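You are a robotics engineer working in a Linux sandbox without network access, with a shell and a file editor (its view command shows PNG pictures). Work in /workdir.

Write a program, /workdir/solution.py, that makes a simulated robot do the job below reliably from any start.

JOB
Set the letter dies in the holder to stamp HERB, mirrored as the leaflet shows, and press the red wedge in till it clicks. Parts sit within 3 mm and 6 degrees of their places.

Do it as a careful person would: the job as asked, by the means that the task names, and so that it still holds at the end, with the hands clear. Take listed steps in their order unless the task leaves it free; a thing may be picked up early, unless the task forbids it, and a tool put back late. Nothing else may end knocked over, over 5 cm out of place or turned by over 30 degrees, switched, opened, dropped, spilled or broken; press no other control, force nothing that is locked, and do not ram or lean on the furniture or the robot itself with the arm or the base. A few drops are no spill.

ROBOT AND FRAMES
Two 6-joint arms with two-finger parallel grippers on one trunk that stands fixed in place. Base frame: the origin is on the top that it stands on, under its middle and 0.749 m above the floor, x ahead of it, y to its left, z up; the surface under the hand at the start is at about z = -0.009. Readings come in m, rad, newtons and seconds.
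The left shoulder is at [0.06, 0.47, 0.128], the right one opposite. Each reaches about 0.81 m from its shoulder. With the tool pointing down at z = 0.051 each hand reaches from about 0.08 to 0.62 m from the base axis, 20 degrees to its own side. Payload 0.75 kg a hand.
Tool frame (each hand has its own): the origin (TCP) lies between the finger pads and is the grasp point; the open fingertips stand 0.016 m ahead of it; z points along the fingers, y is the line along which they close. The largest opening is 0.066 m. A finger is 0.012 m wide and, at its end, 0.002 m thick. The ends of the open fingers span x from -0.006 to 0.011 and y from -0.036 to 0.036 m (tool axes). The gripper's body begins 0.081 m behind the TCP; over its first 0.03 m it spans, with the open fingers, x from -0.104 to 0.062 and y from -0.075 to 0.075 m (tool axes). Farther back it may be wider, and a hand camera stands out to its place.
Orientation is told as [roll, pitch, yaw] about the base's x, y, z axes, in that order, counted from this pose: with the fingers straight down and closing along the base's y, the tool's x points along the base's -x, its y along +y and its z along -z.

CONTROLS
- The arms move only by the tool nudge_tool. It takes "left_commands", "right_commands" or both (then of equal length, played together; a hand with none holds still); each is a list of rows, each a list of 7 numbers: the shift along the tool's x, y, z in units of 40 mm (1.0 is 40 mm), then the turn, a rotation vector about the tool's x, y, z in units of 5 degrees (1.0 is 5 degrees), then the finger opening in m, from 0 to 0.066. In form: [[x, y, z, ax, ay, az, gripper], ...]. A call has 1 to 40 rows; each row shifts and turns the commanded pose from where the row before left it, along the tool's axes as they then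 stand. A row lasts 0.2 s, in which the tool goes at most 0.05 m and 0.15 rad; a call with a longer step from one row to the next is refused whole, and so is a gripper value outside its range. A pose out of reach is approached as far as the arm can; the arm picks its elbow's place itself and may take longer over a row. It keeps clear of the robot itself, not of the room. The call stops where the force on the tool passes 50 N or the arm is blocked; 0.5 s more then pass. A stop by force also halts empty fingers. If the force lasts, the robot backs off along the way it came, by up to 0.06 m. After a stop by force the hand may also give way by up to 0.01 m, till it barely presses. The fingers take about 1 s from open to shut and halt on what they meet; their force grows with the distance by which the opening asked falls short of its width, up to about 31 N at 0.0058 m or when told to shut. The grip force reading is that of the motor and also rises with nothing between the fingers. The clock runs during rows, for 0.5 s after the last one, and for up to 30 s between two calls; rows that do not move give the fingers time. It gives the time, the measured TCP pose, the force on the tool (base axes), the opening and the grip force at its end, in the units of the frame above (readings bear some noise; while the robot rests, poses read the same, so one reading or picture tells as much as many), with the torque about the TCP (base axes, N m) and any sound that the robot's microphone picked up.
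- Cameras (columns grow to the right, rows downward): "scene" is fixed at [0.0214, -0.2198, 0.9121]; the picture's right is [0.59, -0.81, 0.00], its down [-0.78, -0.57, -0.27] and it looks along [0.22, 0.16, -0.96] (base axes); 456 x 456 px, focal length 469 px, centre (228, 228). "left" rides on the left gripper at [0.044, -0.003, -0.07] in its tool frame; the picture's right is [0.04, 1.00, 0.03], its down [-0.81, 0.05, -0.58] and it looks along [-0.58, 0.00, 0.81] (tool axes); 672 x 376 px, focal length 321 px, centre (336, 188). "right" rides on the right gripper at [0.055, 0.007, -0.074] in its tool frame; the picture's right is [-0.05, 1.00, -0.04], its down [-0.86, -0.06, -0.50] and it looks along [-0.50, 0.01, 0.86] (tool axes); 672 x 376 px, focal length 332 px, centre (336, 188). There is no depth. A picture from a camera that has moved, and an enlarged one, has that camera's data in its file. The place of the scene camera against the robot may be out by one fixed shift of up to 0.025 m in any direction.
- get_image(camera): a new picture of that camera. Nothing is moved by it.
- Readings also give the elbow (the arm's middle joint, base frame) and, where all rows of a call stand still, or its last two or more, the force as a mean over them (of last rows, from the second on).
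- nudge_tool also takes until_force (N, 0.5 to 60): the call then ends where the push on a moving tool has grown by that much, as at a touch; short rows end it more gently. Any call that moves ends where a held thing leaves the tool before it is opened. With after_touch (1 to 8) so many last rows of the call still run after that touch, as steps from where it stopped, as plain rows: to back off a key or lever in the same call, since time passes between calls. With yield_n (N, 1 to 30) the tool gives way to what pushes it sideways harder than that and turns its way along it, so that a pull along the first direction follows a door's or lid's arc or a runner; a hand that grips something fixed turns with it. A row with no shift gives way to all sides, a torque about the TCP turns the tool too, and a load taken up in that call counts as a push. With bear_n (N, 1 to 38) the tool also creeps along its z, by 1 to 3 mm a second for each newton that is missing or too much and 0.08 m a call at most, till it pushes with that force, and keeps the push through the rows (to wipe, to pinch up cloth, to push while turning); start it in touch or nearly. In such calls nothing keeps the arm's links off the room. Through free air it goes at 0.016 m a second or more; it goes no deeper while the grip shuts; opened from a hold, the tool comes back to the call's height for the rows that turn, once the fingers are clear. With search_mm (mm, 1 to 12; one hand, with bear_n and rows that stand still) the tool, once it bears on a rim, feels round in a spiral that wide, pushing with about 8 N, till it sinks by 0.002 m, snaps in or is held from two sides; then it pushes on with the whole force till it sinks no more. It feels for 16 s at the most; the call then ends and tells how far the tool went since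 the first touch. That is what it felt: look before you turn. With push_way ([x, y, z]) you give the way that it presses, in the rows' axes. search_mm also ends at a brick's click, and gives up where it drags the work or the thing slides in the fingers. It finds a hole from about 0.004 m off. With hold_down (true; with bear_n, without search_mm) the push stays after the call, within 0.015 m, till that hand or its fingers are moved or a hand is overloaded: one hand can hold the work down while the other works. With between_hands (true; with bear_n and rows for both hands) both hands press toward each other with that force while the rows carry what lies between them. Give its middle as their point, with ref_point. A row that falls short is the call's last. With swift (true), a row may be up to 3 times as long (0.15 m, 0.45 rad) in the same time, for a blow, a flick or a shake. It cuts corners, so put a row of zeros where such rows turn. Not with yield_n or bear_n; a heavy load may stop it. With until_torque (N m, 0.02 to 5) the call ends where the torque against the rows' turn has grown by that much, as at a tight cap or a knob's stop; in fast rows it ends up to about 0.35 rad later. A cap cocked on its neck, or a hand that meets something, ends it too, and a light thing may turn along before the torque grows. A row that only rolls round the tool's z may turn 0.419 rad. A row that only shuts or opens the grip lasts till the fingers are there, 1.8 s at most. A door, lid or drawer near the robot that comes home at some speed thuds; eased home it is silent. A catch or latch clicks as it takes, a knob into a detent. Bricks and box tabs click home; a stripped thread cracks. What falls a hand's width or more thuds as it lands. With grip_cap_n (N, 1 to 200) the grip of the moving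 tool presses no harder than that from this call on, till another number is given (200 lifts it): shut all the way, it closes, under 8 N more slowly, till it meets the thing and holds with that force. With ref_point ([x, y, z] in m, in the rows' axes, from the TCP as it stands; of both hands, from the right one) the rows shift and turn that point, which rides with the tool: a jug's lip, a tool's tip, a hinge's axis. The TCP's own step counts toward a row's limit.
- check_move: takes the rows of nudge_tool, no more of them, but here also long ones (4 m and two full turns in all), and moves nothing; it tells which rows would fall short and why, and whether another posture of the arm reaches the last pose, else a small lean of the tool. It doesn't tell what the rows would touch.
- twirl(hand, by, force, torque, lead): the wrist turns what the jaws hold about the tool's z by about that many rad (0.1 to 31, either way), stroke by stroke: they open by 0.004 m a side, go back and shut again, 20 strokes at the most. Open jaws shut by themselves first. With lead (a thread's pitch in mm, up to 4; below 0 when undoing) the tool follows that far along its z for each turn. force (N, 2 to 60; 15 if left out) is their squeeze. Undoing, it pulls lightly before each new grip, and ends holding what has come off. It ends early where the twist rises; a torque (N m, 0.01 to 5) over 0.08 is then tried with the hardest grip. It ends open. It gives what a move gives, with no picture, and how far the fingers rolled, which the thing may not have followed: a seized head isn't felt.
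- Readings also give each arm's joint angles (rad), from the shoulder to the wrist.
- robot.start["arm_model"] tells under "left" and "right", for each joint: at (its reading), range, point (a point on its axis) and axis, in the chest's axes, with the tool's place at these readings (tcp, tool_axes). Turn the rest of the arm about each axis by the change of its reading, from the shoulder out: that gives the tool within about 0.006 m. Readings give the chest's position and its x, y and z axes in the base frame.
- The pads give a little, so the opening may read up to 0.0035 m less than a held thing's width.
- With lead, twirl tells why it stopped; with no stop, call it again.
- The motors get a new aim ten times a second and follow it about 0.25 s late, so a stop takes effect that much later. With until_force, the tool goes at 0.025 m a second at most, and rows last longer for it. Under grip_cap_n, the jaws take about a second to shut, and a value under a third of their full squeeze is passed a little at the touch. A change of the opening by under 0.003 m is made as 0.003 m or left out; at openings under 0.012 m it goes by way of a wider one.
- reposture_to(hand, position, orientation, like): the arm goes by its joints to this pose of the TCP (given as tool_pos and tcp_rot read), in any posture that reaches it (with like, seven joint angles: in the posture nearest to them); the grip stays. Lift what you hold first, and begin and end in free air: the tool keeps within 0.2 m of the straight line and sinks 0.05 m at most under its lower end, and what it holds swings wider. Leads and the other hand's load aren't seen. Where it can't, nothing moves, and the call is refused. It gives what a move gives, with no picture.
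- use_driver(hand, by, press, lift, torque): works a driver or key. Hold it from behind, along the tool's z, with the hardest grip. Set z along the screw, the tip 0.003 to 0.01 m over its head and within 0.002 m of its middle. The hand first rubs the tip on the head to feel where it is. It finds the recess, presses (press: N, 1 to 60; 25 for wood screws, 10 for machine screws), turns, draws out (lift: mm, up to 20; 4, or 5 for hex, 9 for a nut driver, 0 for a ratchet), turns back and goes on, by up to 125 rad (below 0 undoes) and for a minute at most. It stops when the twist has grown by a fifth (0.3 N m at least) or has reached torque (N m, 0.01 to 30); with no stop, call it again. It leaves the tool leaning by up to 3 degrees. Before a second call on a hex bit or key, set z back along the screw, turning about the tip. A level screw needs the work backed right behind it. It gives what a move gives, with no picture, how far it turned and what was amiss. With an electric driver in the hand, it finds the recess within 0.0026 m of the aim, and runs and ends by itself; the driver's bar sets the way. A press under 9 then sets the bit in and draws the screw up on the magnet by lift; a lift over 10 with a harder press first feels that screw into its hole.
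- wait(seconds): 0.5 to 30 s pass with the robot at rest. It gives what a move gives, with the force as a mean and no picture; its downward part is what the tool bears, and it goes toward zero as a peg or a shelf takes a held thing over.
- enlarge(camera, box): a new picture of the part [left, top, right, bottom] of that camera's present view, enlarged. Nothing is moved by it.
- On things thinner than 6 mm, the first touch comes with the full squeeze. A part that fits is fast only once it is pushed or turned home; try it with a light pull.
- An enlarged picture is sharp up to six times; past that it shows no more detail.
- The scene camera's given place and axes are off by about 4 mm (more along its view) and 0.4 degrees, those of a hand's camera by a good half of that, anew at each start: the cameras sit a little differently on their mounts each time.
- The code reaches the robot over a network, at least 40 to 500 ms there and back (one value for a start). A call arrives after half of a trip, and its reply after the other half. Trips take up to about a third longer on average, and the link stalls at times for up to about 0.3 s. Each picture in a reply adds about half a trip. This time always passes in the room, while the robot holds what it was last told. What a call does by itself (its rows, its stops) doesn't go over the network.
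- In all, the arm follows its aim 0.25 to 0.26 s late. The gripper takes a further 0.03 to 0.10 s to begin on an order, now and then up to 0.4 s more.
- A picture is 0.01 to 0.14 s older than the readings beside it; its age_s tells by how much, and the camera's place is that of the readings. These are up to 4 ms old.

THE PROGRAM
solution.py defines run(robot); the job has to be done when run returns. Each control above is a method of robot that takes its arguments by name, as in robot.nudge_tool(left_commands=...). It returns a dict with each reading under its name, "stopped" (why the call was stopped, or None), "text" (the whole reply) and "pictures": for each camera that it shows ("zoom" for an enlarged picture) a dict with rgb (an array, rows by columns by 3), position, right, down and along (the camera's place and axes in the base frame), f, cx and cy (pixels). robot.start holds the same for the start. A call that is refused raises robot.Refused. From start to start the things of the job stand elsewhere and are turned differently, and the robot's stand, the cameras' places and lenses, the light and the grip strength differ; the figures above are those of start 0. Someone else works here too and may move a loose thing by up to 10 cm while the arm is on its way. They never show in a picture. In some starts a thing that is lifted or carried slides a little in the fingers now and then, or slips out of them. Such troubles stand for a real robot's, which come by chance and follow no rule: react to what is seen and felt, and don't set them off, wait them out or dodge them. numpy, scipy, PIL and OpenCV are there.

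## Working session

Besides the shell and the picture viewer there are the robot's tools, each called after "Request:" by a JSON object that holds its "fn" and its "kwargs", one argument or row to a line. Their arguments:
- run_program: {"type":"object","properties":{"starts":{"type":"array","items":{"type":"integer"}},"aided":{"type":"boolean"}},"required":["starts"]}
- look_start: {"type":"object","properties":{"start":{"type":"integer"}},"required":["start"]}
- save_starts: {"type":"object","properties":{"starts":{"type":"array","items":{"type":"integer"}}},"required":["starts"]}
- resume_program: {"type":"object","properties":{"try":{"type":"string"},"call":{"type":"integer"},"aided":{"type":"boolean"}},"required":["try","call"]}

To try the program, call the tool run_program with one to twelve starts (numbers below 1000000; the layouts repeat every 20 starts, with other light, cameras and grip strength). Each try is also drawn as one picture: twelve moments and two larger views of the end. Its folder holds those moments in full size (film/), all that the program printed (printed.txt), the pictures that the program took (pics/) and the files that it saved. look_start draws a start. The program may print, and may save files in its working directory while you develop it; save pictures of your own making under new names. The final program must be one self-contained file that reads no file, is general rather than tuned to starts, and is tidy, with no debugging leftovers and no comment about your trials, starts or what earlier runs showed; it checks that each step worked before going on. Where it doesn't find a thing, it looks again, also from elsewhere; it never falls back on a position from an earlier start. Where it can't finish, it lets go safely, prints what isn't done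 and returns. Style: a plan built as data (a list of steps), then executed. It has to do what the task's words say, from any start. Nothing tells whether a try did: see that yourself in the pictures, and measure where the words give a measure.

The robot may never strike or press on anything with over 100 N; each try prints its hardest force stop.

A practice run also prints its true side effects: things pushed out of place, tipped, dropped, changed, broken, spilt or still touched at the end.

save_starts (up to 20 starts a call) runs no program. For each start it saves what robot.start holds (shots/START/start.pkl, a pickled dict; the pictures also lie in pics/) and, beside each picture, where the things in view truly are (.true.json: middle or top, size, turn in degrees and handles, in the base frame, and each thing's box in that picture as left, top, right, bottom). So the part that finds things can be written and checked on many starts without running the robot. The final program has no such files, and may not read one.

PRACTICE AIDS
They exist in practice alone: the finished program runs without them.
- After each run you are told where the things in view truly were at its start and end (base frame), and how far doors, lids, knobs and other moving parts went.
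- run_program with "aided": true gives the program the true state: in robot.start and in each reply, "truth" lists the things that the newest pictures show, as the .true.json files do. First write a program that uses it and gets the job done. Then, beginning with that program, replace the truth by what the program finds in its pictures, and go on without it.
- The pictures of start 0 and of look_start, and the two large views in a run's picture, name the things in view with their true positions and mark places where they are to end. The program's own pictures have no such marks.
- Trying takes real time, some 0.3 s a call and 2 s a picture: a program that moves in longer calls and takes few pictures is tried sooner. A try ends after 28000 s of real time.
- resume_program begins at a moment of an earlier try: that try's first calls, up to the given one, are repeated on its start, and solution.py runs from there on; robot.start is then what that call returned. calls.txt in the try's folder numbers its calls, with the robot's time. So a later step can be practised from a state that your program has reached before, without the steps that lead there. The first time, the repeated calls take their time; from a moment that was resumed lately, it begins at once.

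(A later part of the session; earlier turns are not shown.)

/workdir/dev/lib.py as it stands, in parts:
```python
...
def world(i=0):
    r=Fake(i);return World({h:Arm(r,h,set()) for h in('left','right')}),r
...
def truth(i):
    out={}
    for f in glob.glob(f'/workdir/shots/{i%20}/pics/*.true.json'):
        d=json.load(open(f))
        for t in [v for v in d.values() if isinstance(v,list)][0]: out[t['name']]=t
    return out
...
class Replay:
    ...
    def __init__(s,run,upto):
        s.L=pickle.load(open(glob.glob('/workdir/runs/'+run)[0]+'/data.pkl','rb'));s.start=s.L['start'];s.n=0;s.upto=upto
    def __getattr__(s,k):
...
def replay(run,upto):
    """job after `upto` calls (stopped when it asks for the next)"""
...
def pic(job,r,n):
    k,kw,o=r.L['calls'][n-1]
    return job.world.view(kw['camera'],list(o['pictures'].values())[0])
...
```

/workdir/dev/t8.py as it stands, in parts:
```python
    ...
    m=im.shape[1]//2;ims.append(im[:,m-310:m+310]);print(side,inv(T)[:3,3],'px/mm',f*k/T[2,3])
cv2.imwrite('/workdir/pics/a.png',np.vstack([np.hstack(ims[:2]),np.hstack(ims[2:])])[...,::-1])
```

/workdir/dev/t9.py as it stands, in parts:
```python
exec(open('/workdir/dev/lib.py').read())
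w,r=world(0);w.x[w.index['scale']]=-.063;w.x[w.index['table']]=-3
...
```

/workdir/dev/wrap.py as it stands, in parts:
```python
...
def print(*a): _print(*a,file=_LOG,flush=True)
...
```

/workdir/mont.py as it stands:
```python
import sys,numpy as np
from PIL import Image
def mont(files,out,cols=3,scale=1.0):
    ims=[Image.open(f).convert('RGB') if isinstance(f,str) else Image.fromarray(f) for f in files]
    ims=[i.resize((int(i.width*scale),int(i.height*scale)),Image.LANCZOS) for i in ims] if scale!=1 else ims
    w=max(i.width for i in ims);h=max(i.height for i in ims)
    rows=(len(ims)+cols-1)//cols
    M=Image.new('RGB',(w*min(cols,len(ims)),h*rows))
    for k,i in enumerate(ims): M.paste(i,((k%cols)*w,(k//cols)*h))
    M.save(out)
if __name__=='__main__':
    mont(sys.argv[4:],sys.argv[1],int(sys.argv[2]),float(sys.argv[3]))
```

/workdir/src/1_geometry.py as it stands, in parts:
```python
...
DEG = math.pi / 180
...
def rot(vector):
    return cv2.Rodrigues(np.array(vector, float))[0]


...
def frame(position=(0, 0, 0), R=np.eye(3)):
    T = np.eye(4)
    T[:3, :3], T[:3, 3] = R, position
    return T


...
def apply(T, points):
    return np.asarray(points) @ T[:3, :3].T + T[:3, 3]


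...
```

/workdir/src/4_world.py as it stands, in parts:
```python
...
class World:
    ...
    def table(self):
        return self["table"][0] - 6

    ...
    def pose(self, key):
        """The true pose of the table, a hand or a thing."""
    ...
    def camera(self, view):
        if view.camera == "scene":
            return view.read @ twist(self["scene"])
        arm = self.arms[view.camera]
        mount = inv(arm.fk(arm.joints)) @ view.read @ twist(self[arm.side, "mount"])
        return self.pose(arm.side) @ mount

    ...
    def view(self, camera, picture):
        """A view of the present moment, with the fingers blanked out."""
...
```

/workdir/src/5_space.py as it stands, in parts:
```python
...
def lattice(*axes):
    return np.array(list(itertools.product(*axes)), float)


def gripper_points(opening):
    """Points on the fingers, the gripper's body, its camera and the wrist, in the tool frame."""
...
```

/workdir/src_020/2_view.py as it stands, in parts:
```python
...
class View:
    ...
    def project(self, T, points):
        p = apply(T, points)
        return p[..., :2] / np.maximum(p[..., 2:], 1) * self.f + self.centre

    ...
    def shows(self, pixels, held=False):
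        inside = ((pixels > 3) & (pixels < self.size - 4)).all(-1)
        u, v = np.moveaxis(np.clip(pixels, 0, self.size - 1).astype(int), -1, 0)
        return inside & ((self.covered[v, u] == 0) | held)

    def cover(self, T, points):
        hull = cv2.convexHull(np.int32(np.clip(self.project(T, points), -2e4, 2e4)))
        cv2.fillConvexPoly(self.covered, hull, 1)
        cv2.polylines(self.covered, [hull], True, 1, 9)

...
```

```bash
cd /workdir && cat src/3_arm.py src/4_world.py src/6_planner.py; cat dev/wrap.py
```

```text
# ---------------------------------------------------------------- arms

class Arm:
    """Kinematics and motion of one arm, in terms of its own readings."""

    UPPER, FORE, HAND = math.hypot(300, 59.55), 300.0, 199.7
    BEND = math.atan2(59.55, 300)
    LOWEST = np.array([-0.6, -1.2, 0.45, -2.8, 0.2, -2.98])
    HIGHEST = np.array([2.2, 1.19, 2.7, 2.8, 2.15, 2.98])
    SAG = np.array([0, 44, 38, 90, 60, 0]) / 1e6  # under the arm's weight, per mm of lever
    GIVE = np.array([0, 4.3, 4.3, 0, 0, 0]) / 1e6  # under a push, per N and mm of lever

    def __init__(self, robot, side, sounds):
        self.robot, self.side, self.sounds = robot, side, sounds
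        self.sign = 1 if side == "right" else -1
        self.shoulder = np.array([60, -470 * self.sign, 128])
        self.take(robot.start)
        self.mount = inv(self.fk(self.joints)) @ camera_pose(robot.start["pictures"][side])
        self.opening = 66.0
        self.slack = np.array([4.5, 11.5, 7, 0.8, 0.5, 2.5]) / 1000  # lag by friction
        self.drift = np.zeros(6)
        # The hand begins commanded straight down; its tilt is the sag of shoulder and elbow.
        sag = np.clip(self.joints @ (0, 1, 1, 0, 1, 0) - math.pi, 0, 0.04)
        self.command = self.fk(self.joints - sag * np.array([0, 0.5, 0.5, 0, 0, 0]))

    def fk(self, q):
        waist = rot(self.sign * q[0] * Z)
        upper, fore = waist @ rot((q[1] + self.BEND) * Y), waist @ rot((q[1] + q[2]) * Y)
        R = fore @ rot(self.sign * q[3] * Z) @ rot(q[4] * Y) @ rot(self.sign * q[5] * Z)
        return frame(self.shoulder + (self.UPPER * upper + self.FORE * fore + self.HAND * R) @ Z, R)

    def ik(self, T):
        """Joint angles for a pose or a stack of poses; the arm is straight if out of reach."""
        x, y, z = (T[..., :3, 3] - self.HAND * T[..., :3, 2] - self.shoulder).T
        heading, pitch = np.arctan2(y, x), np.arctan2(np.hypot(x, y), z)
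        span = np.clip(np.sqrt(x * x + y * y + z * z), 50, self.UPPER + self.FORE - 0.01)
        share = (span ** 2 + self.UPPER ** 2 - self.FORE ** 2) / (2 * span)
        upper = pitch - np.arccos(share / self.UPPER)
        fore = pitch + np.arccos((span - share) / self.FORE)
        undo = Rotation.from_euler("zy", np.stack([-heading, -fore], -1)).as_matrix()
        M = np.moveaxis(undo @ T[..., :3, :3], (-2, -1), (0, 1))
        return np.stack([self.sign * heading, upper - self.BEND, fore - upper + self.BEND,
                         self.sign * np.arctan2(M[1, 2], M[0, 2]), np.arccos(M[2, 2].clip(-1, 1)),
                         self.sign * np.arctan2(M[2, 1], -M[2, 0])], -1)

    def room(self, joints):
        return np.minimum(joints - self.LOWEST, self.HIGHEST - joints).min(-1)

    def take(self, reply):
        """Read the joints, refined by the finer reading of the tool's position."""
        coarse = np.delete(reply[f"{self.side}_joint angles"], 2)
        position, J = slope(lambda d: self.fk(coarse + d)[:3, 3], 6)
        miss = np.array(reply[f"{self.side}_tool_pos"]) * 1000 - position
        self.joints = coarse + J.T @ np.linalg.solve(J @ J.T + 400 ** 2 * np.eye(3), miss)
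        self.width = reply[f"{self.side}_grip_width"] * 1000
        self.sounds.add(str(reply.get("heard")))
        self.reply = reply

    def send(self, poses):
        """Command the poses one after another. After a stop, the arm holds where it is."""
        units = np.repeat([40, 5 * DEG], 3)
        for first in range(0, len(poses), 40):
            chain = [self.command, *poses[first:first + 40]]
            rows = [np.r_[untwist(inv(a) @ b) / units, self.opening / 1000].tolist()
                    for a, b in zip(chain, chain[1:])]
            self.take(self.robot.nudge_tool(**{f"{self.side}_commands": rows}))
            self.command = chain[-1]
            if self.reply["stopped"]:
                self.command = self.fk(self.joints + self.lead(self.joints))
                raise Trouble(f"the {self.side} arm stopped: {self.reply['stopped']}")

    def follow(self, path, pace=1.0):
        """Command the joints through the given angles, in rows as short as the pace asks."""
        poses, last = [], self.ik(self.command)
        for joints in path:
            step = untwist(inv(self.fk(last)) @ self.fk(joints))
            count = int(max(norm(step[:3]) / 30, norm(step[3:]) / 0.12) / pace) + 1
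            poses += [self.fk(q) for q in np.linspace(last, joints, count + 1)[1:]]
            last = joints
        self.send(poses + poses[-1:])

    def lead(self, joints, way=0):
        """What to add to the command so that joints moving that way come to rest on it."""
        lever = slope(lambda d: apply(self.fk(joints + d), -100 * Z), 6)[1][2]
        return self.drift + self.SAG * lever + self.slack * np.sign(way)

    def glide(self, path, pace=1.0):
        """Take up the slack where the path begins, then move along it."""
        ways = np.diff(path, axis=0)
        self.follow([q + self.lead(q, way) for q, way in zip(path, [ways[0], *ways])], pace)

    def creep(self, goal, free):
        """A slow move. In free air, what it falls short by corrects the next one."""
        start, way = self.joints, np.sign(goal - self.joints)
        self.glide([start, goal], 0.2)
        if free:
            lag = self.ik(self.command) - self.joints - self.lead(self.joints)
            moved = (self.joints - start) * way > 0.0015
            surprise = lag - np.where(moved, self.slack * way, lag.clip(-self.slack, self.slack))
            surprise = surprise.clip(-0.008, 0.008)
            self.drift = (self.drift + 0.6 * surprise).clip(-0.025, 0.025)
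            self.slack[:3] = (self.slack + 0.15 * surprise * way).clip(0.002, 0.02)[:3]

    def spare(self, goal, point, leeway):
        """Joint angles that put a point of the tool where the goal does, left to the wrist
        as long as the sticky waist, shoulder and elbow are within the leeway of the goal."""
        wanted = self.fk(goal)
        movers = abs(goal - self.joints) >= (leeway[0], 0, leeway[2], 0, 0, 0)

        def miss(joints):
            T = self.fk(joints)
            return np.r_[(apply(T, point) - apply(wanted, point)) * (1, 1, 0.15),
                         8 * rotvec(T @ inv(wanted))]

        for _ in range(2):
            joints = np.where(movers, goal, self.joints)
            error, J = slope(lambda d: miss(joints + d), 6)
            joints[movers] -= np.linalg.pinv(J[:, movers]) @ error
            movers[1] = abs(joints[1] - self.joints[1]) >= leeway[1]
        return joints

    def bear(self, joints, force):
        """Push straight down with the fingertips from a posture in which they touch."""
        lever = slope(lambda d: apply(self.fk(joints + d), TIP), 6)[1][2]
        self.follow([joints + self.lead(joints) - self.GIVE * lever * force], 0.1)

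    def grip(self, opening):
        self.opening = opening
        self.send([self.command] * 4)


# ---------------------------------------------------------------- what is known

# A thing's pose: its parent's, then base, then the filter's correction, then rest (scaled).
Thing = namedtuple("Thing", "name parent base rest")
PARTS = [name for step, name in PLAN if step == "insert"]


def spread(xy, z, tilt, yaw):
    """The six sigmas of a pose, from mm and degrees."""
    return np.array([xy, xy, z, tilt * DEG, tilt * DEG, yaw * DEG])


FAINT, GOOD, SURE = 0.3, 0.55, 0.72  # qualities of a fit: it is there; to follow it; to name it


class World:
    """A Kalman filter over the table's height, the things and the robot's own errors."""

    PLAY = np.array([0.08, 0.08, 0.08, 0.3, 0.25, 0.3]) * DEG
    SLIP = np.array([1.5, 0.3, 2.5, DEG / 2, 4 * DEG, DEG / 2])  # of a held part, tool axes

    def __init__(self, arms):
        self.arms, self.things, self.index = arms, {}, {}
        self.missing, self.losses = set(SHAPES), Counter()
        self.x, self.P = np.zeros(0), np.zeros((0, 0))
        self.postures = {side: arm.joints for side, arm in arms.items()}
        self.reset("table", [8])
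        self.reset("scale", [0.045])
        self.reset("scene", spread(12, 14, 0.5, 0.5))
        for side in arms:
            self.reset((side, "joints"), np.array([1.2, 0.5, 0.5, 3, 3, 3.5]) * DEG)
            self.reset((side, "play"), self.PLAY)
            self.reset((side, "mount"), spread(1.8, 3.3, 0.28, 0.28))

    def copy(self):
        return copy.deepcopy(self, {id(self.arms): self.arms})

    def reset(self, key, sigmas):
        if key not in self.index:
            self.index[key] = len(self.x) + np.arange(len(sigmas))
            self.x, self.P = (np.pad(a, (0, len(sigmas))) for a in (self.x, self.P))
        self.fade(key, 0, sigmas)

    def fade(self, key, kept, sigmas):
        """Keep a share of what is known about a key, and add fresh uncertainty."""
        i = self.index[key]
        self.x[i] *= kept
        self.P[i] *= kept
        self.P[:, i] *= kept
        self.P[i, i] += np.square(sigmas)

    def __getitem__(self, key):
        return self.x[self.index[key]]

    def table(self):
        return self["table"][0] - 6

    def scale(self, key=None):
        return 1 + self["scale"][0] + (self[key][6] if key else 0)

    def offsets(self, side):
        return self[side, "joints"] + self[side, "play"]

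    def joints_for(self, arm, T):
        return arm.ik(T) - self.offsets(arm.side)

    def pose(self, key):
        """The true pose of the table, a hand or a thing."""
        if key == "table":
            return frame(self.table() * Z)
        if key in self.arms:
            return self.arms[key].fk(self.arms[key].joints + self.offsets(key))
        _, parent, base, rest = self.things[key]
        return self.pose(parent) @ base @ twist(self[key][:6]) @ scaled(rest, self.scale(key))

    def middle(self, key):
        return apply(self.pose(key), SHAPES[self.things[key].name].middle * self.scale(key))

    def camera(self, view):
        if view.camera == "scene":
            return view.read @ twist(self["scene"])
        arm = self.arms[view.camera]
        mount = inv(arm.fk(arm.joints)) @ view.read @ twist(self[arm.side, "mount"])
        return self.pose(arm.side) @ mount

    def put(self, key, thing, sigmas):
        self.things[key] = thing
        self.reset(key, [*sigmas, 0.002 if thing.name in PARTS + ["holder"] else 0.05])

    def attach(self, name, side):
        """From now on the thing moves with a hand."""
        local, middle = inv(self.pose(side)) @ self.pose(name), SHAPES[name].middle
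        base, rest = frame(apply(local, middle * self.scale())), scaled(local, 0) @ frame(-middle)
        self.put(name, Thing(name, side, base, rest), spread(1, 1, 0.7, 1))

    def loosen(self, key, sigmas):
        self.fade(key, 1, [*sigmas, 0])

    def forget(self, key):
        """Give a thing up as missing. What sits in the holder is found again along with it."""
        self.missing.add(key)
        self.losses[key] += 1
        if key != "holder":
            del self.things[key]

    def children(self, parent):
        return [key for key, thing in self.things.items() if thing.parent == parent]

    def view(self, camera, picture):
        """A view of the present moment, with the fingers blanked out."""
        view = View(camera, picture)
        if camera in self.arms:
            arm = self.arms[camera]
            kept = math.exp(-norm(arm.joints - self.postures[camera]) / 1.5 - 0.01)
            self.fade((camera, "play"), kept, self.PLAY * math.sqrt(1 - kept ** 2))
            self.postures[camera] = arm.joints
            for side in (1, -1):
                corners = [finger_corners(arm.width, side, back) for back in (0, 60)]
                view.cover(inv(self.camera(view)) @ self.pose(camera), np.vstack(corners))
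        return view

    def predict(self, function, doubt=0.003):
        """A pose that depends on the state, its Jacobian and its covariance."""
        state, T = self.x, function()

        def change(step):
            self.x = state + step
            return untwist(inv(T) @ function())

        H = slope(change, len(state))[1]
        self.x = state
        S = H @ self.P @ H.T
        return T, H, S + np.diag(doubt * np.diag(S) + spread(0.1, 0.2, 0.15, 0.1) ** 2)

    def correct(self, H, prior, fit):
        gain, information = self.P @ H.T, 0.1 * fit.information
        self.x = self.x + gain @ np.linalg.solve(prior, fit.change)
        P = self.P - gain @ np.linalg.solve(np.eye(6) + information @ prior, information) @ gain.T
        self.P = (P + P.T) / 2

    def calibrate_mount(self, side, picture):
        """Find a hand camera's place from the outlines of its open fingers."""
        view, samples = View(side, picture), fingers_shape(self.arms[side].width).samples
        T, H, prior = self.predict(lambda: inv(self.camera(view)) @ self.pose(side))
        fit = view.fit(T, lambda T: samples[view.shows(view.project(T, samples[:, :3]))], prior)
        if fit.quality > 0.4:
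            self.correct(H, prior, fit)

    def in_camera(self, view, key):
        return scaled(inv(self.camera(view)) @ self.pose(key), 1 / self.scale(key))

    def visible(self, view, key, T):
        """The thing's samples that the picture shows if it is at T."""
        eye, pose = inv(T)[:3, 3], self.pose(key)
        samples = SHAPES[self.things[key].name].seen_from(eye)
        held = self.things[key].parent == view.camera
        samples = samples[view.shows(view.project(T, samples[:, :3]), held)]
        if pose[2, 2] < 0.95:  # a letter outshines its flanks only while it faces upward
            samples[samples[:, 9] == LETTER, 9] = PLAIN
        for other, thing in self.things.items():
            if other != key and len(samples):
                M = scaled(inv(self.pose(other)) @ pose, 1 / self.scale())
                margin = 1.5 if thing.parent in self.arms else -0.4
                hidden = SHAPES[thing.name].hides(apply(M, eye), apply(M, samples[:, :3]), margin)
                samples = samples[~hidden]
        return samples

    def observe(self, view, key, least=GOOD):
        """Fit a thing to a view, and take the result in if it is good enough."""
        if len(self.visible(view, key, self.in_camera(view, key))) < 20:
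            return NO_FIT
        T, H, prior = self.predict(lambda: self.in_camera(view, key))
        fit = view.fit(T, lambda T: self.visible(view, key, T), prior)
        if fit.quality > least:
            self.correct(H, prior, fit)
        return fit

    def trial(self, view, thing, sigmas):
        """The fit of a known thing, or of a variant of it; what is known stays as it is."""
        world = self.copy()
        world.things[thing.name] = thing
        world.loosen(thing.name, sigmas)
        return world.observe(view, thing.name)

    def track(self, view, key, sigmas, least=GOOD):
        """Observe a thing that may have been shifted by about the sigmas."""
        still, shifted = (self.trial(view, self.things[key], s) for s in (sigmas / 20, sigmas))
        moved = shifted.quality > max(still.quality + 0.12, least)
        self.loosen(key, sigmas if moved else sigmas / 20)
        return self.observe(view, key, least)

    def watch(self, view, key):
        """Measure a held part anew if it has slid in the fingers. Whether it is seen there."""
        still = self.trial(view, self.things[key], self.SLIP / 10)
        if still.quality < FAINT or still.surprise > 13:
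            for sigmas in (self.SLIP, 2.5 * self.SLIP):
                slid = self.trial(view, self.things[key], sigmas)
                if slid.quality > max(still.quality - 0.1, FAINT):
                    self.loosen(key, sigmas)
                    return self.observe(view, key, FAINT).quality > FAINT
        return still.quality > 0

    def discover(self, view, thing):
        """Take up a thing, flat on the table or propped up, where the view shows it."""
        key, propped = thing.name, thing.base[2, 3] > 0
        self.missing.discard(key)
        self.put(key, thing, spread(100, 12, 7, 7) if propped else spread(100, 0.1, 0.2, 5))
        T, H, prior = self.predict(lambda: self.in_camera(view, key), 0)
        ray = T[:3, 3] @ T[:3, :3] / norm(T[:3, 3])
        self.correct(H, prior, NO_FIT._replace(information=np.pad(np.eye(3) - np.outer(ray, ray),
                                                                  (0, 3))))
        return self.observe(view, key)

    def ground(self, view, pixel, height):
        """Where a pixel's ray comes down to a height above the table."""
        camera = self.camera(view)
        ray = camera[:3, :3] @ view.ray(pixel)
        return camera[:3, 3] + ray * (self.table() + height - camera[2, 3]) / min(ray[2], -0.01)

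    def identify(self, view, spot, options, lift=0):
        """The quality and the thing for the likeliest of the options (name, way that is up)."""
        eye, scale = inv(self.camera(view)), self.scale()
        density = view.f / apply(eye, spot)[2]
        guesses = []
        for name, up in options:
            rest = frame(-41 * X) if name == "holder" else resting(name, up)
            found = []
            for yaw in np.arange(0, 360, 3 if name == "holder" else 10) * DEG:
                base = frame((*spot[:2], lift), rot(yaw * Z))
                T = scaled(eye @ self.pose("table") @ base, 1 / scale) @ rest
                samples = SHAPES[name].seen_from(inv(T)[:3, 3])
                score, shift = view.score(T, samples[::len(samples) // 120 + 1], 12 * density,
                                          max(1, round(density)))
                place = self.ground(view, view.project(eye, spot) + shift, spot[2] - self.table())
                base[:2, 3] = place[:2]
                found.append((score, Thing(name, "table", base, rest)))
            guesses += [b for a, b, c in zip(found[-1:] + found, found, found[1:] + found)
                        if b[0] >= max(a[0], c[0])]
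        guesses.sort(key=lambda guess: -guess[0])
        return max(((self.copy().discover(view, thing).quality, thing) for _, thing in guesses[:5]),
                   key=lambda result: result[0])


# ---------------------------------------------------------------- choosing grasps

Grasp = namedtuple("Grasp", "arm pose span")  # the tool's pose in the part's frame
JAW_ROOM = 13.0


class Planner:
    """Finds the cheapest chain of grasps and set-downs that brings a part to its seat."""

    REGRASP = 1.5

    def __init__(self, world, space):
        self.world, self.space = world, space
        self.failed = []  # tool poses of the grasps that were tried since the last good one

    def grasps(self, name):
        shape, scale, found = SHAPES[name], self.world.scale(), []
        for across, pitch in itertools.product(AXES, np.arange(-180, 180, 15) * DEG):
            ahead = rot(pitch * across) @ (X if across[2] else -Z)
            R = np.c_[np.cross(across, ahead), across, ahead]
            height = shape.middle[2] if across[2] else 12.3 - 4.3 * np.clip(1.5 * ahead[2], -1, 1)
            for aside in (2.7, -2.7) if across[1] and ahead[2] < -0.9 else (0,):
                pose = frame(np.array([aside, 0, height]) * scale - R @ TIP, R)
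                found += [Grasp(arm, pose, abs(shape.size @ across) * scale)
                          for arm in self.world.arms.values()]
        return found

    def strain(self, arm, poses):
        """How awkward tool poses are for an arm; infinite where it can't take them."""
        joints = self.world.joints_for(arm, poses)
        room = arm.room(joints)
        cost = (4 * np.maximum(1.05 - joints[:, 2], 0) ** 2 + 4 * np.maximum(0.2 - room, 0)
                + np.arccos(-poses[:, 2, 2].clip(-1, 1)) ** 2 + 0.03 * abs(joints[:, 5]))
        return np.where(room > 0.03, cost, math.inf)

    def costs(self, name, poses, grasps, room=JAW_ROOM):
        """The cost of each grasp (columns) on the part at each of the poses (rows)."""
        table = np.full((len(poses), len(grasps)), math.inf)
        for column, (arm, grip, span) in enumerate(grasps):
            tools = np.array(poses) @ grip
            rows = np.flatnonzero(tools[:, 2, 2] < -0.55)
            if len(rows):
                tools = tools[rows]
                strain = np.mean([self.strain(arm, T) for T in
                                  (tools, raised(tools, 25), tools @ frame(-40 * Z))], axis=0)
                gap = self.space.clearance(tools, span + room, [name])
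                table[rows, column] = np.where(gap > -0.5, strain + 1 / (gap + 0.6), math.inf)
                table[rows, column] += 3 * self.space.over_clutter(tools)
        return table

    def seat(self, name):
        place = frame((SEATS[name], 0, FLOOR))
        return self.world.pose("holder") @ scaled(place, self.world.scale())

    def seat_costs(self, name, grasps):
        """Fingers that close along the row of dies can't set a part into it."""
        seats = [raised(self.seat(name), 1) @ turn for turn in symmetries(name)]
        leaning = [self.seat(name) @ frame((-2, 0, 1)) @ turn for turn in symmetries(name)]
        costs = np.maximum(self.costs(name, seats, grasps), self.costs(name, leaning, grasps, -6))
        along = np.array([abs(grasp.pose[1, 1]) < 0.7 for grasp in grasps])
        return np.where(along, math.inf, costs)

    def stations(self, name):
        """Ways for the part to lie on bare spots of the table, and the cost onward from each."""
        now = self.world.pose(name)[2, :3]
        faces = [up for up in AXES if up is Z or up @ now > 0.98]
        if abs(now).max() <= 0.98 or now[2] < -0.98:
            faces = AXES
        things = [Thing(name, "table", frame(spot, rot(yaw * DEG * Z)), resting(name, up))
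                  for spot in self.space.bare_spots(name) for yaw in range(0, 360, 30)
                  for up in faces]
        poses = [self.world.pose("table") @ thing.base @ scaled(thing.rest, self.world.scale())
                 for thing in things]
        grasps = self.grasps(name)
        table, onward = self.costs(name, poses, grasps), self.seat_costs(name, grasps).min(0)
        for _ in range(3):
            lying = (table + onward).min(1) + self.REGRASP
            onward = np.minimum(onward, (table + lying[:, None]).min(0))
        return things, poses, lying, onward

    def failures(self, tool):
        offsets = [untwist(inv(tool) @ other) for other in self.failed]
        return sum(norm(offset[:3]) < 20 and norm(offset[3:]) < 0.4 for offset in offsets)

    def choose_grasp(self, name):
        """The best grasp on the part as it lies; a shallow one where there is no room else."""
        for shallow in (frame(), frame(-7 * Z)):
            grasps = [grasp._replace(pose=grasp.pose @ shallow) for grasp in self.grasps(name)]
            here = self.costs(name, [self.world.pose(name)], grasps)[0]
            here += [3 * self.failures(self.world.pose(name) @ grasp.pose) for grasp in grasps]
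            total = here + self.seat_costs(name, grasps).min(0)
            if total.min() >= here.min() + self.REGRASP:
                total = here + self.stations(name)[3]
            if total.min() < math.inf:
                return grasps[total.argmin()]
        self.world.forget(name)
        raise Trouble(f"there is no way to take hold of {name}")

    def choose_station(self, name, grasp):
        """The best way to set the held part on the table: its cost, its pose and how it lies."""
        things, poses, onward, _ = self.stations(name)
        total = self.costs(name, poses, [grasp])[:, 0] + np.minimum(onward, 1000)
        return total.min(), poses[total.argmin()], things[total.argmin()]

    def choose_target(self, name, grasp):
        """The held part's next pose, and how it lies on the table there (None for its seat)."""
        direct = self.seat_costs(name, [grasp])[:, 0]
        options = [(direct.min(), self.seat(name) @ symmetries(name)[direct.argmin()], None)]
        if direct.min() > self.REGRASP:
            options.append(self.choose_station(name, grasp))
        cost, pose, lying = min(options, key=lambda option: option[0])
        if cost == math.inf:
            raise Trouble(f"there is no place to set {name} down")
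        return pose, lying



# ---- dev wrapper
import pickle,traceback,time,inspect as _insp
np.set_printoptions(precision=1,suppress=True,linewidth=200,floatmode='fixed')
_TN={n:f'letter {n.lower()} die' for n in 'BREHASL'};_TN.update(wedge='locking wedge',holder='die holder')
_LOG=open('log.txt','w');_print=print
def print(*a): _print(*a,file=_LOG,flush=True)
_L=dict(calls=[],moves=[],fits=[]);_S=dict(n=0,truth={},job=None)
class _Proxy:
    def __init__(s,r): s.r=r;s.start=r.start;s.Refused=r.Refused;_L['start']=r.start
    def __getattr__(s,k):
        def f(**kw):
            _S['n']+=1;o=getattr(s.r,k)(**kw);_L['calls'].append((k,kw,o))
            _S['truth']={t['name']:t for t in o.get('truth') or []}
            if k=='nudge_tool':
                extra=[l for l in o['text'].split('\n') if not l.startswith(('left','right','time_s','chest'))]
                if extra: print('   TEXT',_S['n'],extra)
            return o
        return f
def _who(): return [f.function for f in _insp.stack(0) if f.function not in('follow','move','go') and (f.function in vars(Job) or f.function in vars(Body) or f.function in('grip','feel','bear'))][:2]
def _six(T): return untwist(T)/[1,1,1,DEG,DEG,DEG]
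def _rel(w,n):
    T=inv(_S['job'].planner.seat(n))@w.pose(n)
    return min((_six(T@t) for t in symmetries(n)),key=lambda v:norm(v[3:]))
def _true(w,key):
    t=_S['truth'].get(_TN[key]);h=_S['truth'].get('die holder')
    return f" TRUE mid{rot(-h['yaw']*DEG*Z)@(np.array(t['centre'])-h['centre'])*1000-np.array([SEATS[key],0,FLOOR-13.5+SHAPES[key].size[2]/2])*w.scale()} {(t['yaw']-h['yaw']+180)%360-180} {t['tilt']}" if t and h else ''
_send=Arm.send
def send(s,poses,**k):
    q0=s.joints
    try: return _send(s,poses,**k)
    finally:
        w=_S['job'].world;held=w.children(s.side);who=_who()
        _L['moves'].append((_S['n'],s.side,who,q0,[s.ik(T) for T in poses],s.joints,s.reply[s.side+'_ft_force']))
        print(_S['n'],s.side[0],'<'.join(who),len(poses),'F',np.array(s.reply[s.side+'_ft_force']),'w%.1f'%s.width,k or '',(held[0],) if held else '',_rel(w,held[0]) if held and 'holder' in w.things else apply(w.pose(s.side),TIP),_true(w,held[0]) if held else _true(w,'wedge') if 'press' in who else '')
Arm.send=send
_obs=World.observe
def observe(w,view,key,*a,**k):
    if w is not _S['job'].world: return _obs(w,view,key,*a,**k)
    T0=w.in_camera(view,key);f=_obs(w,view,key,*a,**k)
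    if f is not NO_FIT:
        T=w.in_camera(view,key);_L['fits'].append((_S['n'],key,f.quality,T0@twist(f.change),w.visible(view,key,T0@twist(f.change))))
        t=_S['truth'].get(_TN[key]);h=_S['truth'].get('die holder');ex=''
        if key in PARTS and w.things[key].parent!='table' and 'holder' in w.things:
            ex=f'rel{_rel(w,key)}'
            ex+=_true(w,key)
        print('  ',_S['n'],'fit',view.camera[0],key,'%.2f'%f.quality,_six(twist(f.change)),ex)
    return f
World.observe=observe
def _trace(cls,name,show=lambda r:''):
    o=getattr(cls,name)
    def f(s,*a,**k):
        if cls is not World and cls is not Planner: print('>>',name,[x for x in a if isinstance(x,(str,list)) and name!='scan'])
        try: r=o(s,*a,**k)
        except Trouble as e: print('!! TROUBLE in',name,e);raise
        if show(r): print('  =',name,show(r))
        return r
    setattr(cls,name,f)
for _n in('survey','insert','pick','set_down','set_in','press','inspect','recover'): _trace(Job,_n)
_trace(Body,'scan');_trace(Body,'examine')
_trace(World,'identify',lambda r:f'{r[1].name} {r[0]:.2f} {r[1].base[:2,3]} up{r[1].rest[2,:3]}')
_trace(Planner,'choose_grasp',lambda g:f'{g.arm.side} y{g.pose[:3,1]} z{g.pose[:3,2]}')
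_trace(Planner,'choose_target',lambda r:f'{"seat" if r[1] is None else "table"} {r[0][:3,3]} up{r[0][2,:3]}')
_init=Job.__init__
def init(s,r): _S['job']=s;_init(s,r)
Job.__init__=init
_run=run
def run(robot):
    t=time.process_time()
    try: _run(_Proxy(robot))
    except Exception: print(traceback.format_exc())
    w=_S['job'].world
    print('cpu',round(time.process_time()-t),'scale %.3f'%w.scale(),[w[h,'joints']/DEG for h in w.arms])
    pickle.dump(_L,open('data.pkl','wb'))
```

```bash
cd /workdir && cat > /tmp/a.py <<'E'
exec(open('/workdir/dev/lib.py').read())
job,r=replay('028_start110',12)
print(job.space.leaflet, job.world.missing, job.world.table())
for i,(k,kw,o) in enumerate(r.L['calls'][:14]): print(i+1,k,{a:b for a,b in kw.items() if 'commands' not in a})
print(r.start['pictures']['scene']['position'], r.start['pictures']['scene']['along'])
E
python /tmp/a.py
```

```text
(array([ 0.87, -0.5 ,  0.  ]), np.float64(363.94005815253547)) {'L', 'holder', 'A', 'S', 'H', 'E', 'B', 'wedge', 'R'} -6.0
1 nudge_tool {}
2 nudge_tool {}
3 get_image {'camera': 'scene'}
4 get_image {'camera': 'scene'}
5 enlarge {'camera': 'scene', 'box': [214.0, 243.0, 327.0, 356.0]}
6 enlarge {'camera': 'scene', 'box': [136.0, 151.0, 212.0, 227.0]}
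7 enlarge {'camera': 'scene', 'box': [242.0, 218.0, 318.0, 294.0]}
8 enlarge {'camera': 'scene', 'box': [243.0, 241.0, 319.0, 317.0]}
9 enlarge {'camera': 'scene', 'box': [161.0, 248.0, 237.0, 324.0]}
10 enlarge {'camera': 'scene', 'box': [243.0, 257.0, 319.0, 333.0]}
11 enlarge {'camera': 'scene', 'box': [232.0, 291.0, 308.0, 367.0]}
12 enlarge {'camera': 'scene', 'box': [146.0, 331.0, 222.0, 407.0]}
13 enlarge {'camera': 'scene', 'box': [227.0, 340.0, 303.0, 416.0]}
14 enlarge {'camera': 'scene', 'box': [219.0, 341.0, 295.0, 417.0]}
[-0.1  -1.04  0.78] [ 0.23  0.81 -0.53]
```

```bash
cd /workdir && cat > /tmp/a.py <<'E'
exec(open('/workdir/dev/lib.py').read())
import os
ims=[]
for run in sorted(glob.glob('runs/028_*'))+sorted(glob.glob('runs/020_*')):
    if not os.path.exists(run+'/data.pkl'): continue
    name=os.path.basename(run)
    job,r=replay(name,3)
    s=int(name.split('start')[1]);t=truth(s)
    lf=[v for k,v in t.items() if 'leaflet' in k][0]
    p=r.start['pictures']['scene']
    print(s,'cam',np.array(p['position']),np.array(p['along']),p['f'],'leaf',job.space.leaflet[0],round(job.space.leaflet[1]),'true',np.array(lf.get('centre',lf.get('top')))*1000,lf.get('yaw'),np.array(lf['size'])*1000)
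    ims.append(np.uint8(pic(job,r,3).rgb))
ims=[cv2.resize(i,(400,400)) for i in ims]
rows=[np.hstack(ims[i:i+5]) for i in range(0,20,5)]
cv2.imwrite('pics/a.png',np.vstack(rows)[...,::-1])
E
python /tmp/a.py
```

```text
110 cam [-0.1  -1.04  0.78] [ 0.23  0.81 -0.53] 626.4 leaf [ 0.87 -0.5   0.  ] 364 true [562. -24. 117.] -88.0 [400. 183. 253.]
111 cam [-0.28  0.35  0.66] [ 0.55 -0.53 -0.64] 592.7 leaf [1.   0.03 0.  ] 380 true [ 482. -124.  130.] -89.0 [433. 198. 273.]
112 cam [-0.29  0.36  0.6 ] [ 0.56 -0.63 -0.54] 546.9 leaf [0.95 0.31 0.  ] 467 true [ 638. -129.  129.] -72.0 [418. 192. 264.]
113 cam [-0.15  0.59  1.1 ] [ 0.32 -0.51 -0.8 ] 626.4 leaf [ 0.99 -0.14  0.  ] 531 true [ 638. -112.  116.] -98.0 [395. 181. 249.]
114 cam [0.04 0.43 0.81] [ 0.13 -0.58 -0.81] 438.5 leaf [ 1.   -0.09  0.  ] 437 true [525. -65. 137.] -95.0 [443. 203. 280.]
115 cam [-0.16 -0.43  0.77] [ 0.39  0.46 -0.8 ] 601.9 leaf [ 0.97 -0.22  0.  ] 398 true [493. -52. 122.] -102.0 [411. 188. 260.]
116 cam [-0.22 -0.53  0.82] [ 0.51  0.49 -0.71] 528.4 leaf [ 0.99 -0.14  0.  ] 502 true [ 585. -168.  132.] -97.0 [431. 198. 272.]
117 cam [-0.16  0.43  0.85] [ 0.4  -0.38 -0.83] 535.9 leaf [1. 0. 0.] 464 true [568.   4. 115.] -89.0 [393. 180. 248.]
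118 cam [ 0.2  -0.6   0.67] [ 0.13  0.72 -0.68] 484.6 leaf [1.   0.09 0.  ] 490 true [607. -36. 131.] -84.0 [434. 199. 274.]
119 cam [-0.2  -0.52  0.55] [ 0.53  0.68 -0.5 ] 520.4 leaf [ 0.87 -0.48  0.  ] 395 true [596. -32. 141.] -102.0 [455. 208. 287.]
120 cam [-0.21 -0.43  0.75] [ 0.53  0.41 -0.74] 535.4 leaf [ 0.99 -0.14  0.  ] 480 true [ 583. -142.  130.] -97.0 [441. 202. 278.]
121 cam [ 0.05 -0.12  0.97] [ 0.3   0.14 -0.94] 526.1 leaf [ 1.   -0.02  0.  ] 515 true [639. -77. 128.] -90.0 [431. 198. 273.]
31 cam [-0.15  0.32  0.77] [ 0.38 -0.48 -0.79] 489.9 leaf [1. 0. 0.] 380 true [ 482. -124.  130.] -89.0 [433. 198. 273.]
32 cam [-0.38  0.41  1.06] [ 0.49 -0.47 -0.73] 626.4 leaf [0.96 0.29 0.  ] 482 true [ 638. -129.  129.] -72.0 [418. 192. 264.]
33 cam [0.11 0.18 0.97] [ 0.14 -0.2  -0.97] 438.6 leaf [ 0.99 -0.14  0.  ] 536 true [ 638. -112.  116.] -98.0 [395. 181. 249.]
34 cam [-0.34 -0.58  0.57] [ 0.59  0.67 -0.46] 460.1 leaf [ 0.99 -0.12  0.  ] 418 true [525. -65. 137.] -95.0 [443. 203. 280.]
35 cam [-0.37 -0.45  0.55] [ 0.73  0.42 -0.54] 495.8 leaf [ 0.97 -0.22  0.  ] 385 true [493. -52. 122.] -102.0 [411. 188. 260.]
36 cam [-0.15 -0.53  0.83] [ 0.42  0.52 -0.74] 534.2 leaf [ 0.99 -0.12  0.  ] 487 true [ 585. -168.  132.] -97.0 [431. 198. 272.]
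37 cam [-0.13 -0.4   0.8 ] [ 0.37  0.59 -0.71] 405.7 leaf [1.   0.02 0.  ] 481 true [568.   4. 115.] -89.0 [393. 180. 248.]
38 cam [-0.19  0.39  0.65] [ 0.57 -0.51 -0.64] 529.3 leaf [0.99 0.1  0.  ] 469 true [607. -36. 131.] -84.0 [434. 199. 274.]
```

View /workdir/pics/a.png

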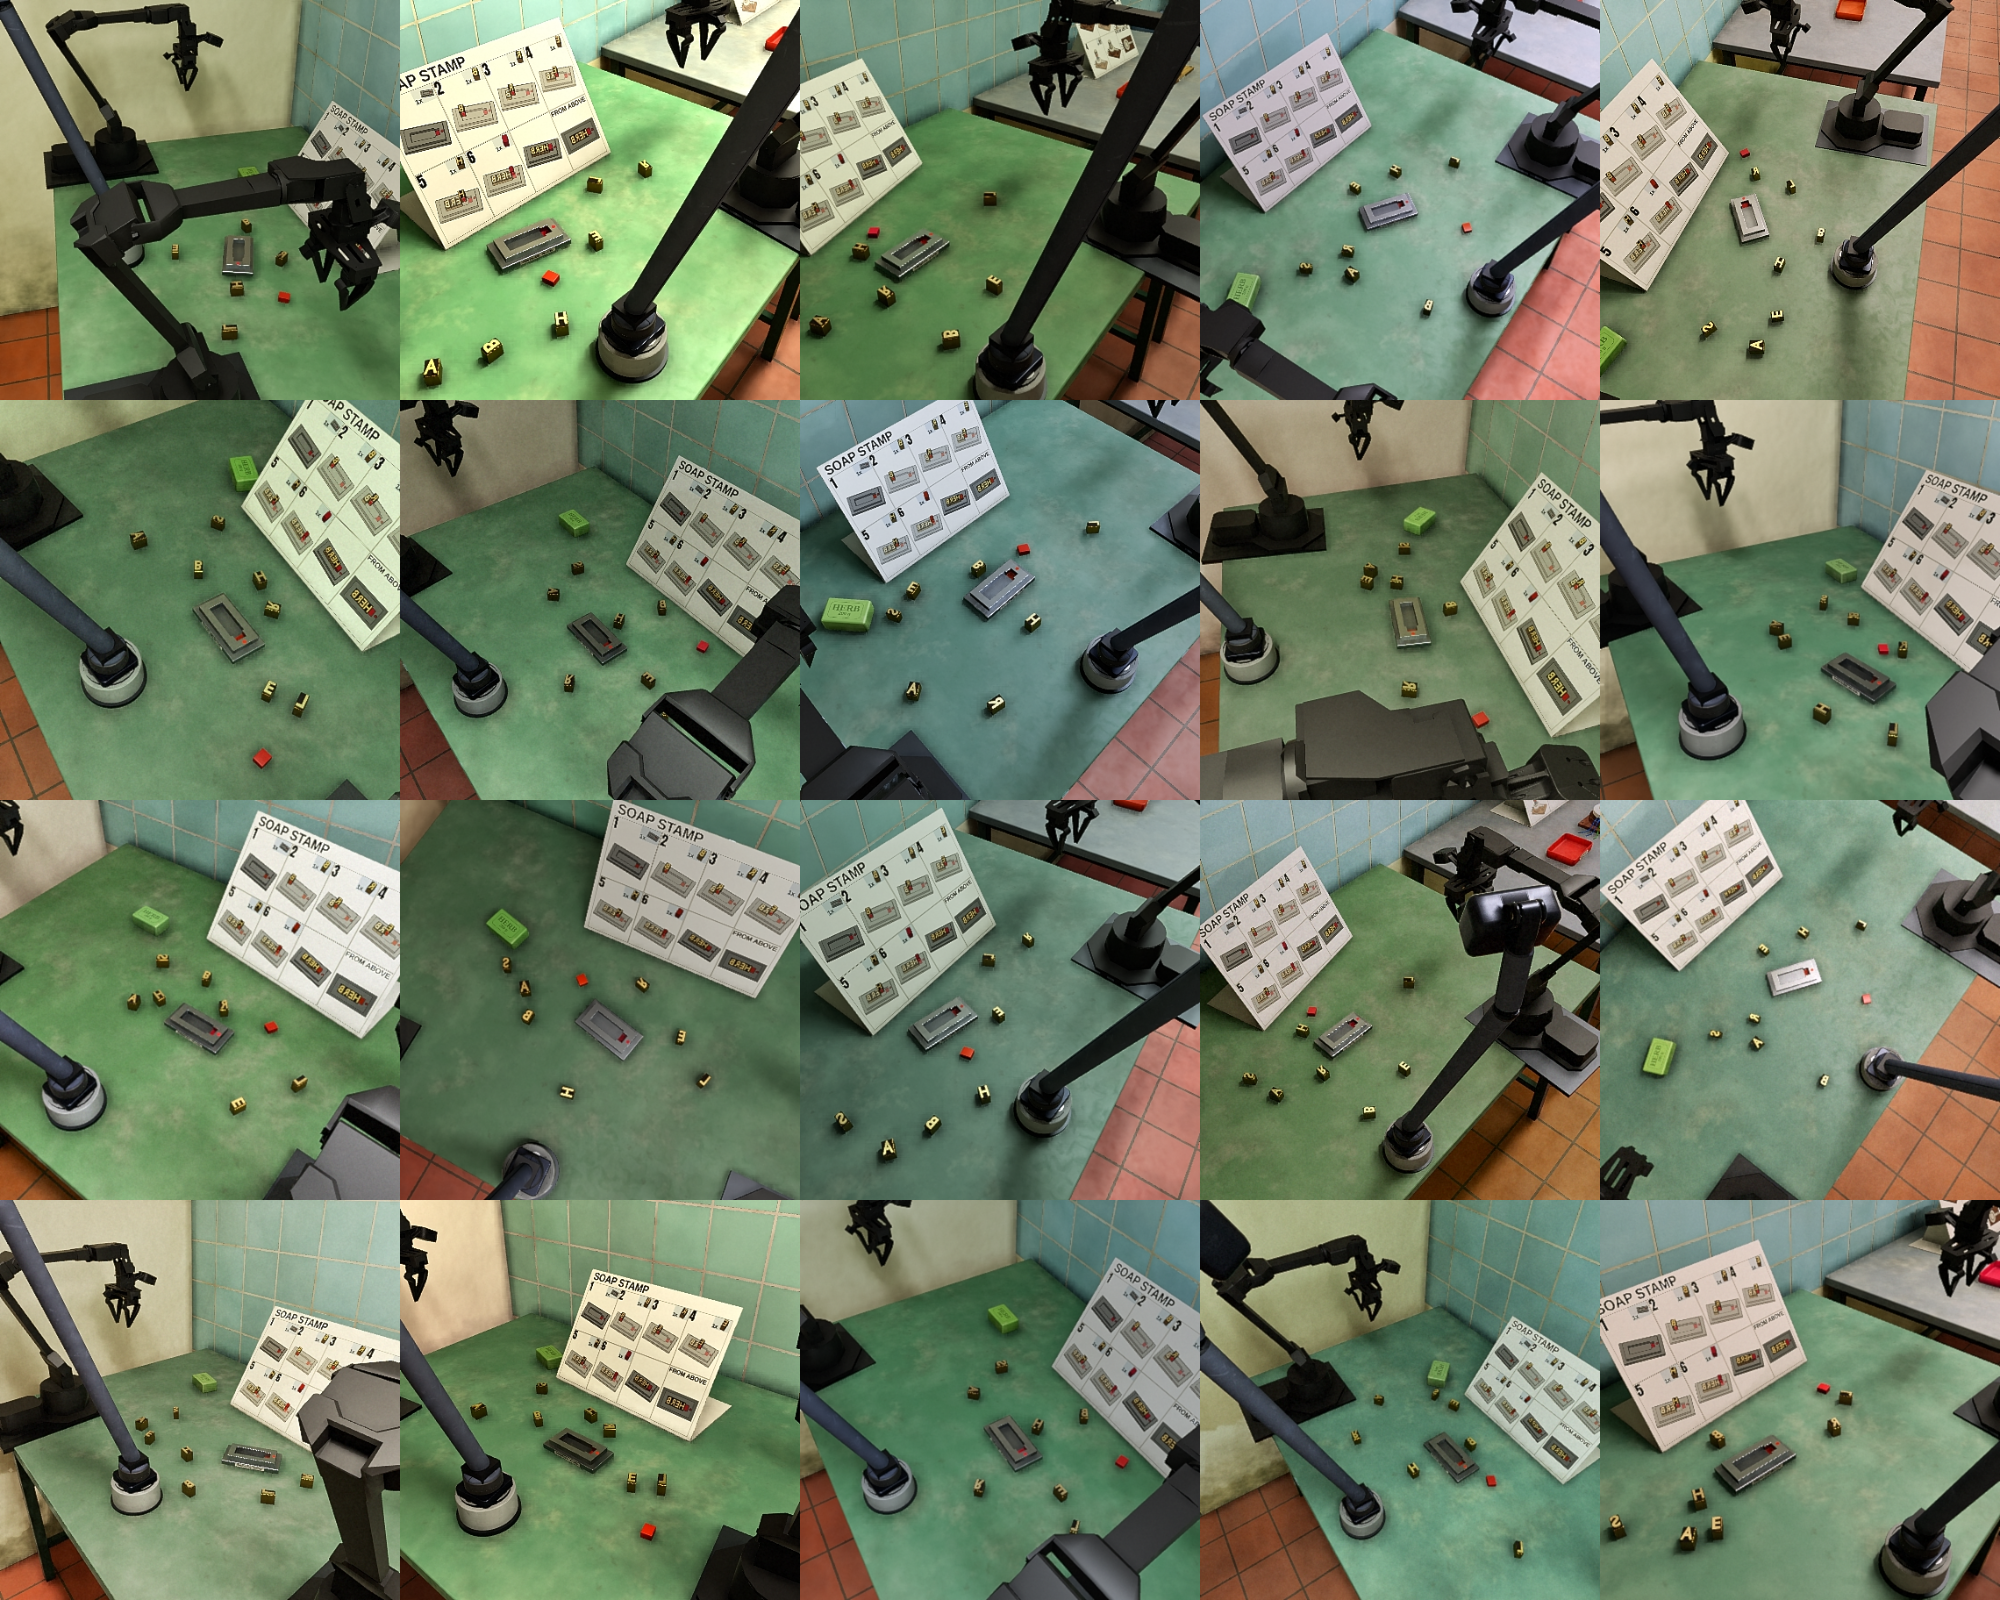

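```bash
cd /workdir && cp -r src src_028 && cat dev/ed.py && cat > /tmp/a.py <<'E'
exec(open('/workdir/dev/lib.py').read())
import os
def cover_arms(job,view):
    eye=inv(job.world.camera(view))
    for arm in job.arms.values():
        elbow=np.array(arm.reply[f"{arm.side}_elbow"])*1000
        hand=apply(job.world.pose(arm.side),gripper_points(66))
        wrist=apply(job.world.pose(arm.side),-arm.HAND*Z)
        for pts,r in (([arm.shoulder,elbow],60),([elbow,wrist],45),(hand,20)):
            view.cover(eye,(np.array(pts)[:,None]+r*lattice(*[(-1,1)]*3)).reshape(-1,3))
def line(job,view):
    res=[]
    g=lattice(range(332,628,4),range(-500,500,4),[job.world.table()]).reshape(-1,250,3)
    for a in range(-25,26):
        R=rot(a*DEG*Z)
        px=view.project(inv(job.world.camera(view))@frame(R=R),g)
        red,br=(np.where(view.shows(px),cv2.remap(m,np.float32(px),None,cv2.INTER_LINEAR),np.nan) for m in (view.redness,view.rgb[...,0]))
        st=(red[4:]>red[:-4]+0.04)&(br[4:]>1.2*br[:-4])&(red[:-4]<-0.02)
        s=gaussian_filter1d(4.0*st.sum(1),1)
        res.append((s.max(),a,g[2+s.argmax(),0,0]))
    return max(res)
seen=set();ims=[]
for run in sorted(glob.glob('runs/02*'))[::-1]+sorted(glob.glob('runs/01[5-9]*'))[::-1]:
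    if not os.path.exists(run+'/data.pkl'): continue
    name=os.path.basename(run)
    s=int(name.split('start')[1]);t=truth(s)
    if s in seen: continue
    seen.add(s)
    job,r=replay(name,0)
    lf=[v for k,v in t.items() if 'leaflet' in k][0];c=np.array(lf['centre'])*1000
    way=rot((lf['yaw']+90)*DEG*Z)@X;p=c-way*lf['size'][1]*500
    def err(l): return '%3.0f %3.0f %4.0f |'%(l[0],l[1]-lf['yaw']-90,l[2]-p@(rot(l[1]*DEG*Z)@X))
    out=[err(line(job,job.world.view(h,r.start['pictures'][h]))) for h in('left','right')]
    job,r=replay(name,3);v=pic(job,r,3);cover_arms(job,v)
    print(s,*out,err(line(job,v)))
    if s in(110,119,118,116,34,36): 
        im=np.uint8(v.rgb);im[v.covered>0,0]=200;ims.append(im)
cv2.imwrite('pics/a.png',np.vstack([np.hstack(ims[:3]),np.hstack(ims[3:6])])[...,::-1])
E
python /tmp/a.py
```

```text
def sub(p,*pairs):
    import glob
    p=glob.glob(f'/workdir/src/{p}_*')[0] if len(str(p))==1 else p
    s=open(p).read()
    for a,b in zip(pairs[::2],pairs[1::2]):
        if isinstance(a,tuple):
            i=s.index(a[0]);j=s.index(a[1],i) if a[1] else len(s);s=s[:i]+b+s[j:]
        else:
            assert s.count(a)==1,(s.count(a),a);s=s.replace(a,b)
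    open(p,'w').write(s)
121 161   7   -7 | 317  -7   27 | 407   0  -24 |
120 181   1   -2 | 131   4   -5 | 423  -1  -16 |
119 258   0   14 | 177   4    1 |  93   4   25 |
118  92   8    6 | 232   2  -25 | 136  -7  -29 |
117 201   3    7 | 204   1    2 | 386   1  -14 |
116 163   2    6 | 364   0    6 | 363   0   -2 |
115 306  -1   -2 | 385   1  -20 | 391   0    1 |
114 183   3   18 | 317   1   -3 | 425   0    9 |
113 150  -5   15 | 273   3   13 | 380   0  -25 |
112 124  -8  -27 | 297  -1   28 | 394  -1   -0 |
111 303   3   11 | 356   3   11 | 400   0    3 |
110 253   2   12 |  75   1  -16 |  22 -27  -62 |Traceback (most recent call last):
  File "/tmp/a.py", line 34, in <module>
    job,r=replay(name,3);v=pic(job,r,3);cover_arms(job,v)
          ~~~~~~^^^^^^^^
  File "<string>", line 40, in replay
  File "<string>", line 1315, in perform
  File "<string>", line 1337, in survey
  File "<string>", line 1148, in picture
  File "<string>", line 30, in f
AssertionError: (3, 'nudge_tool', 'get_image')
```

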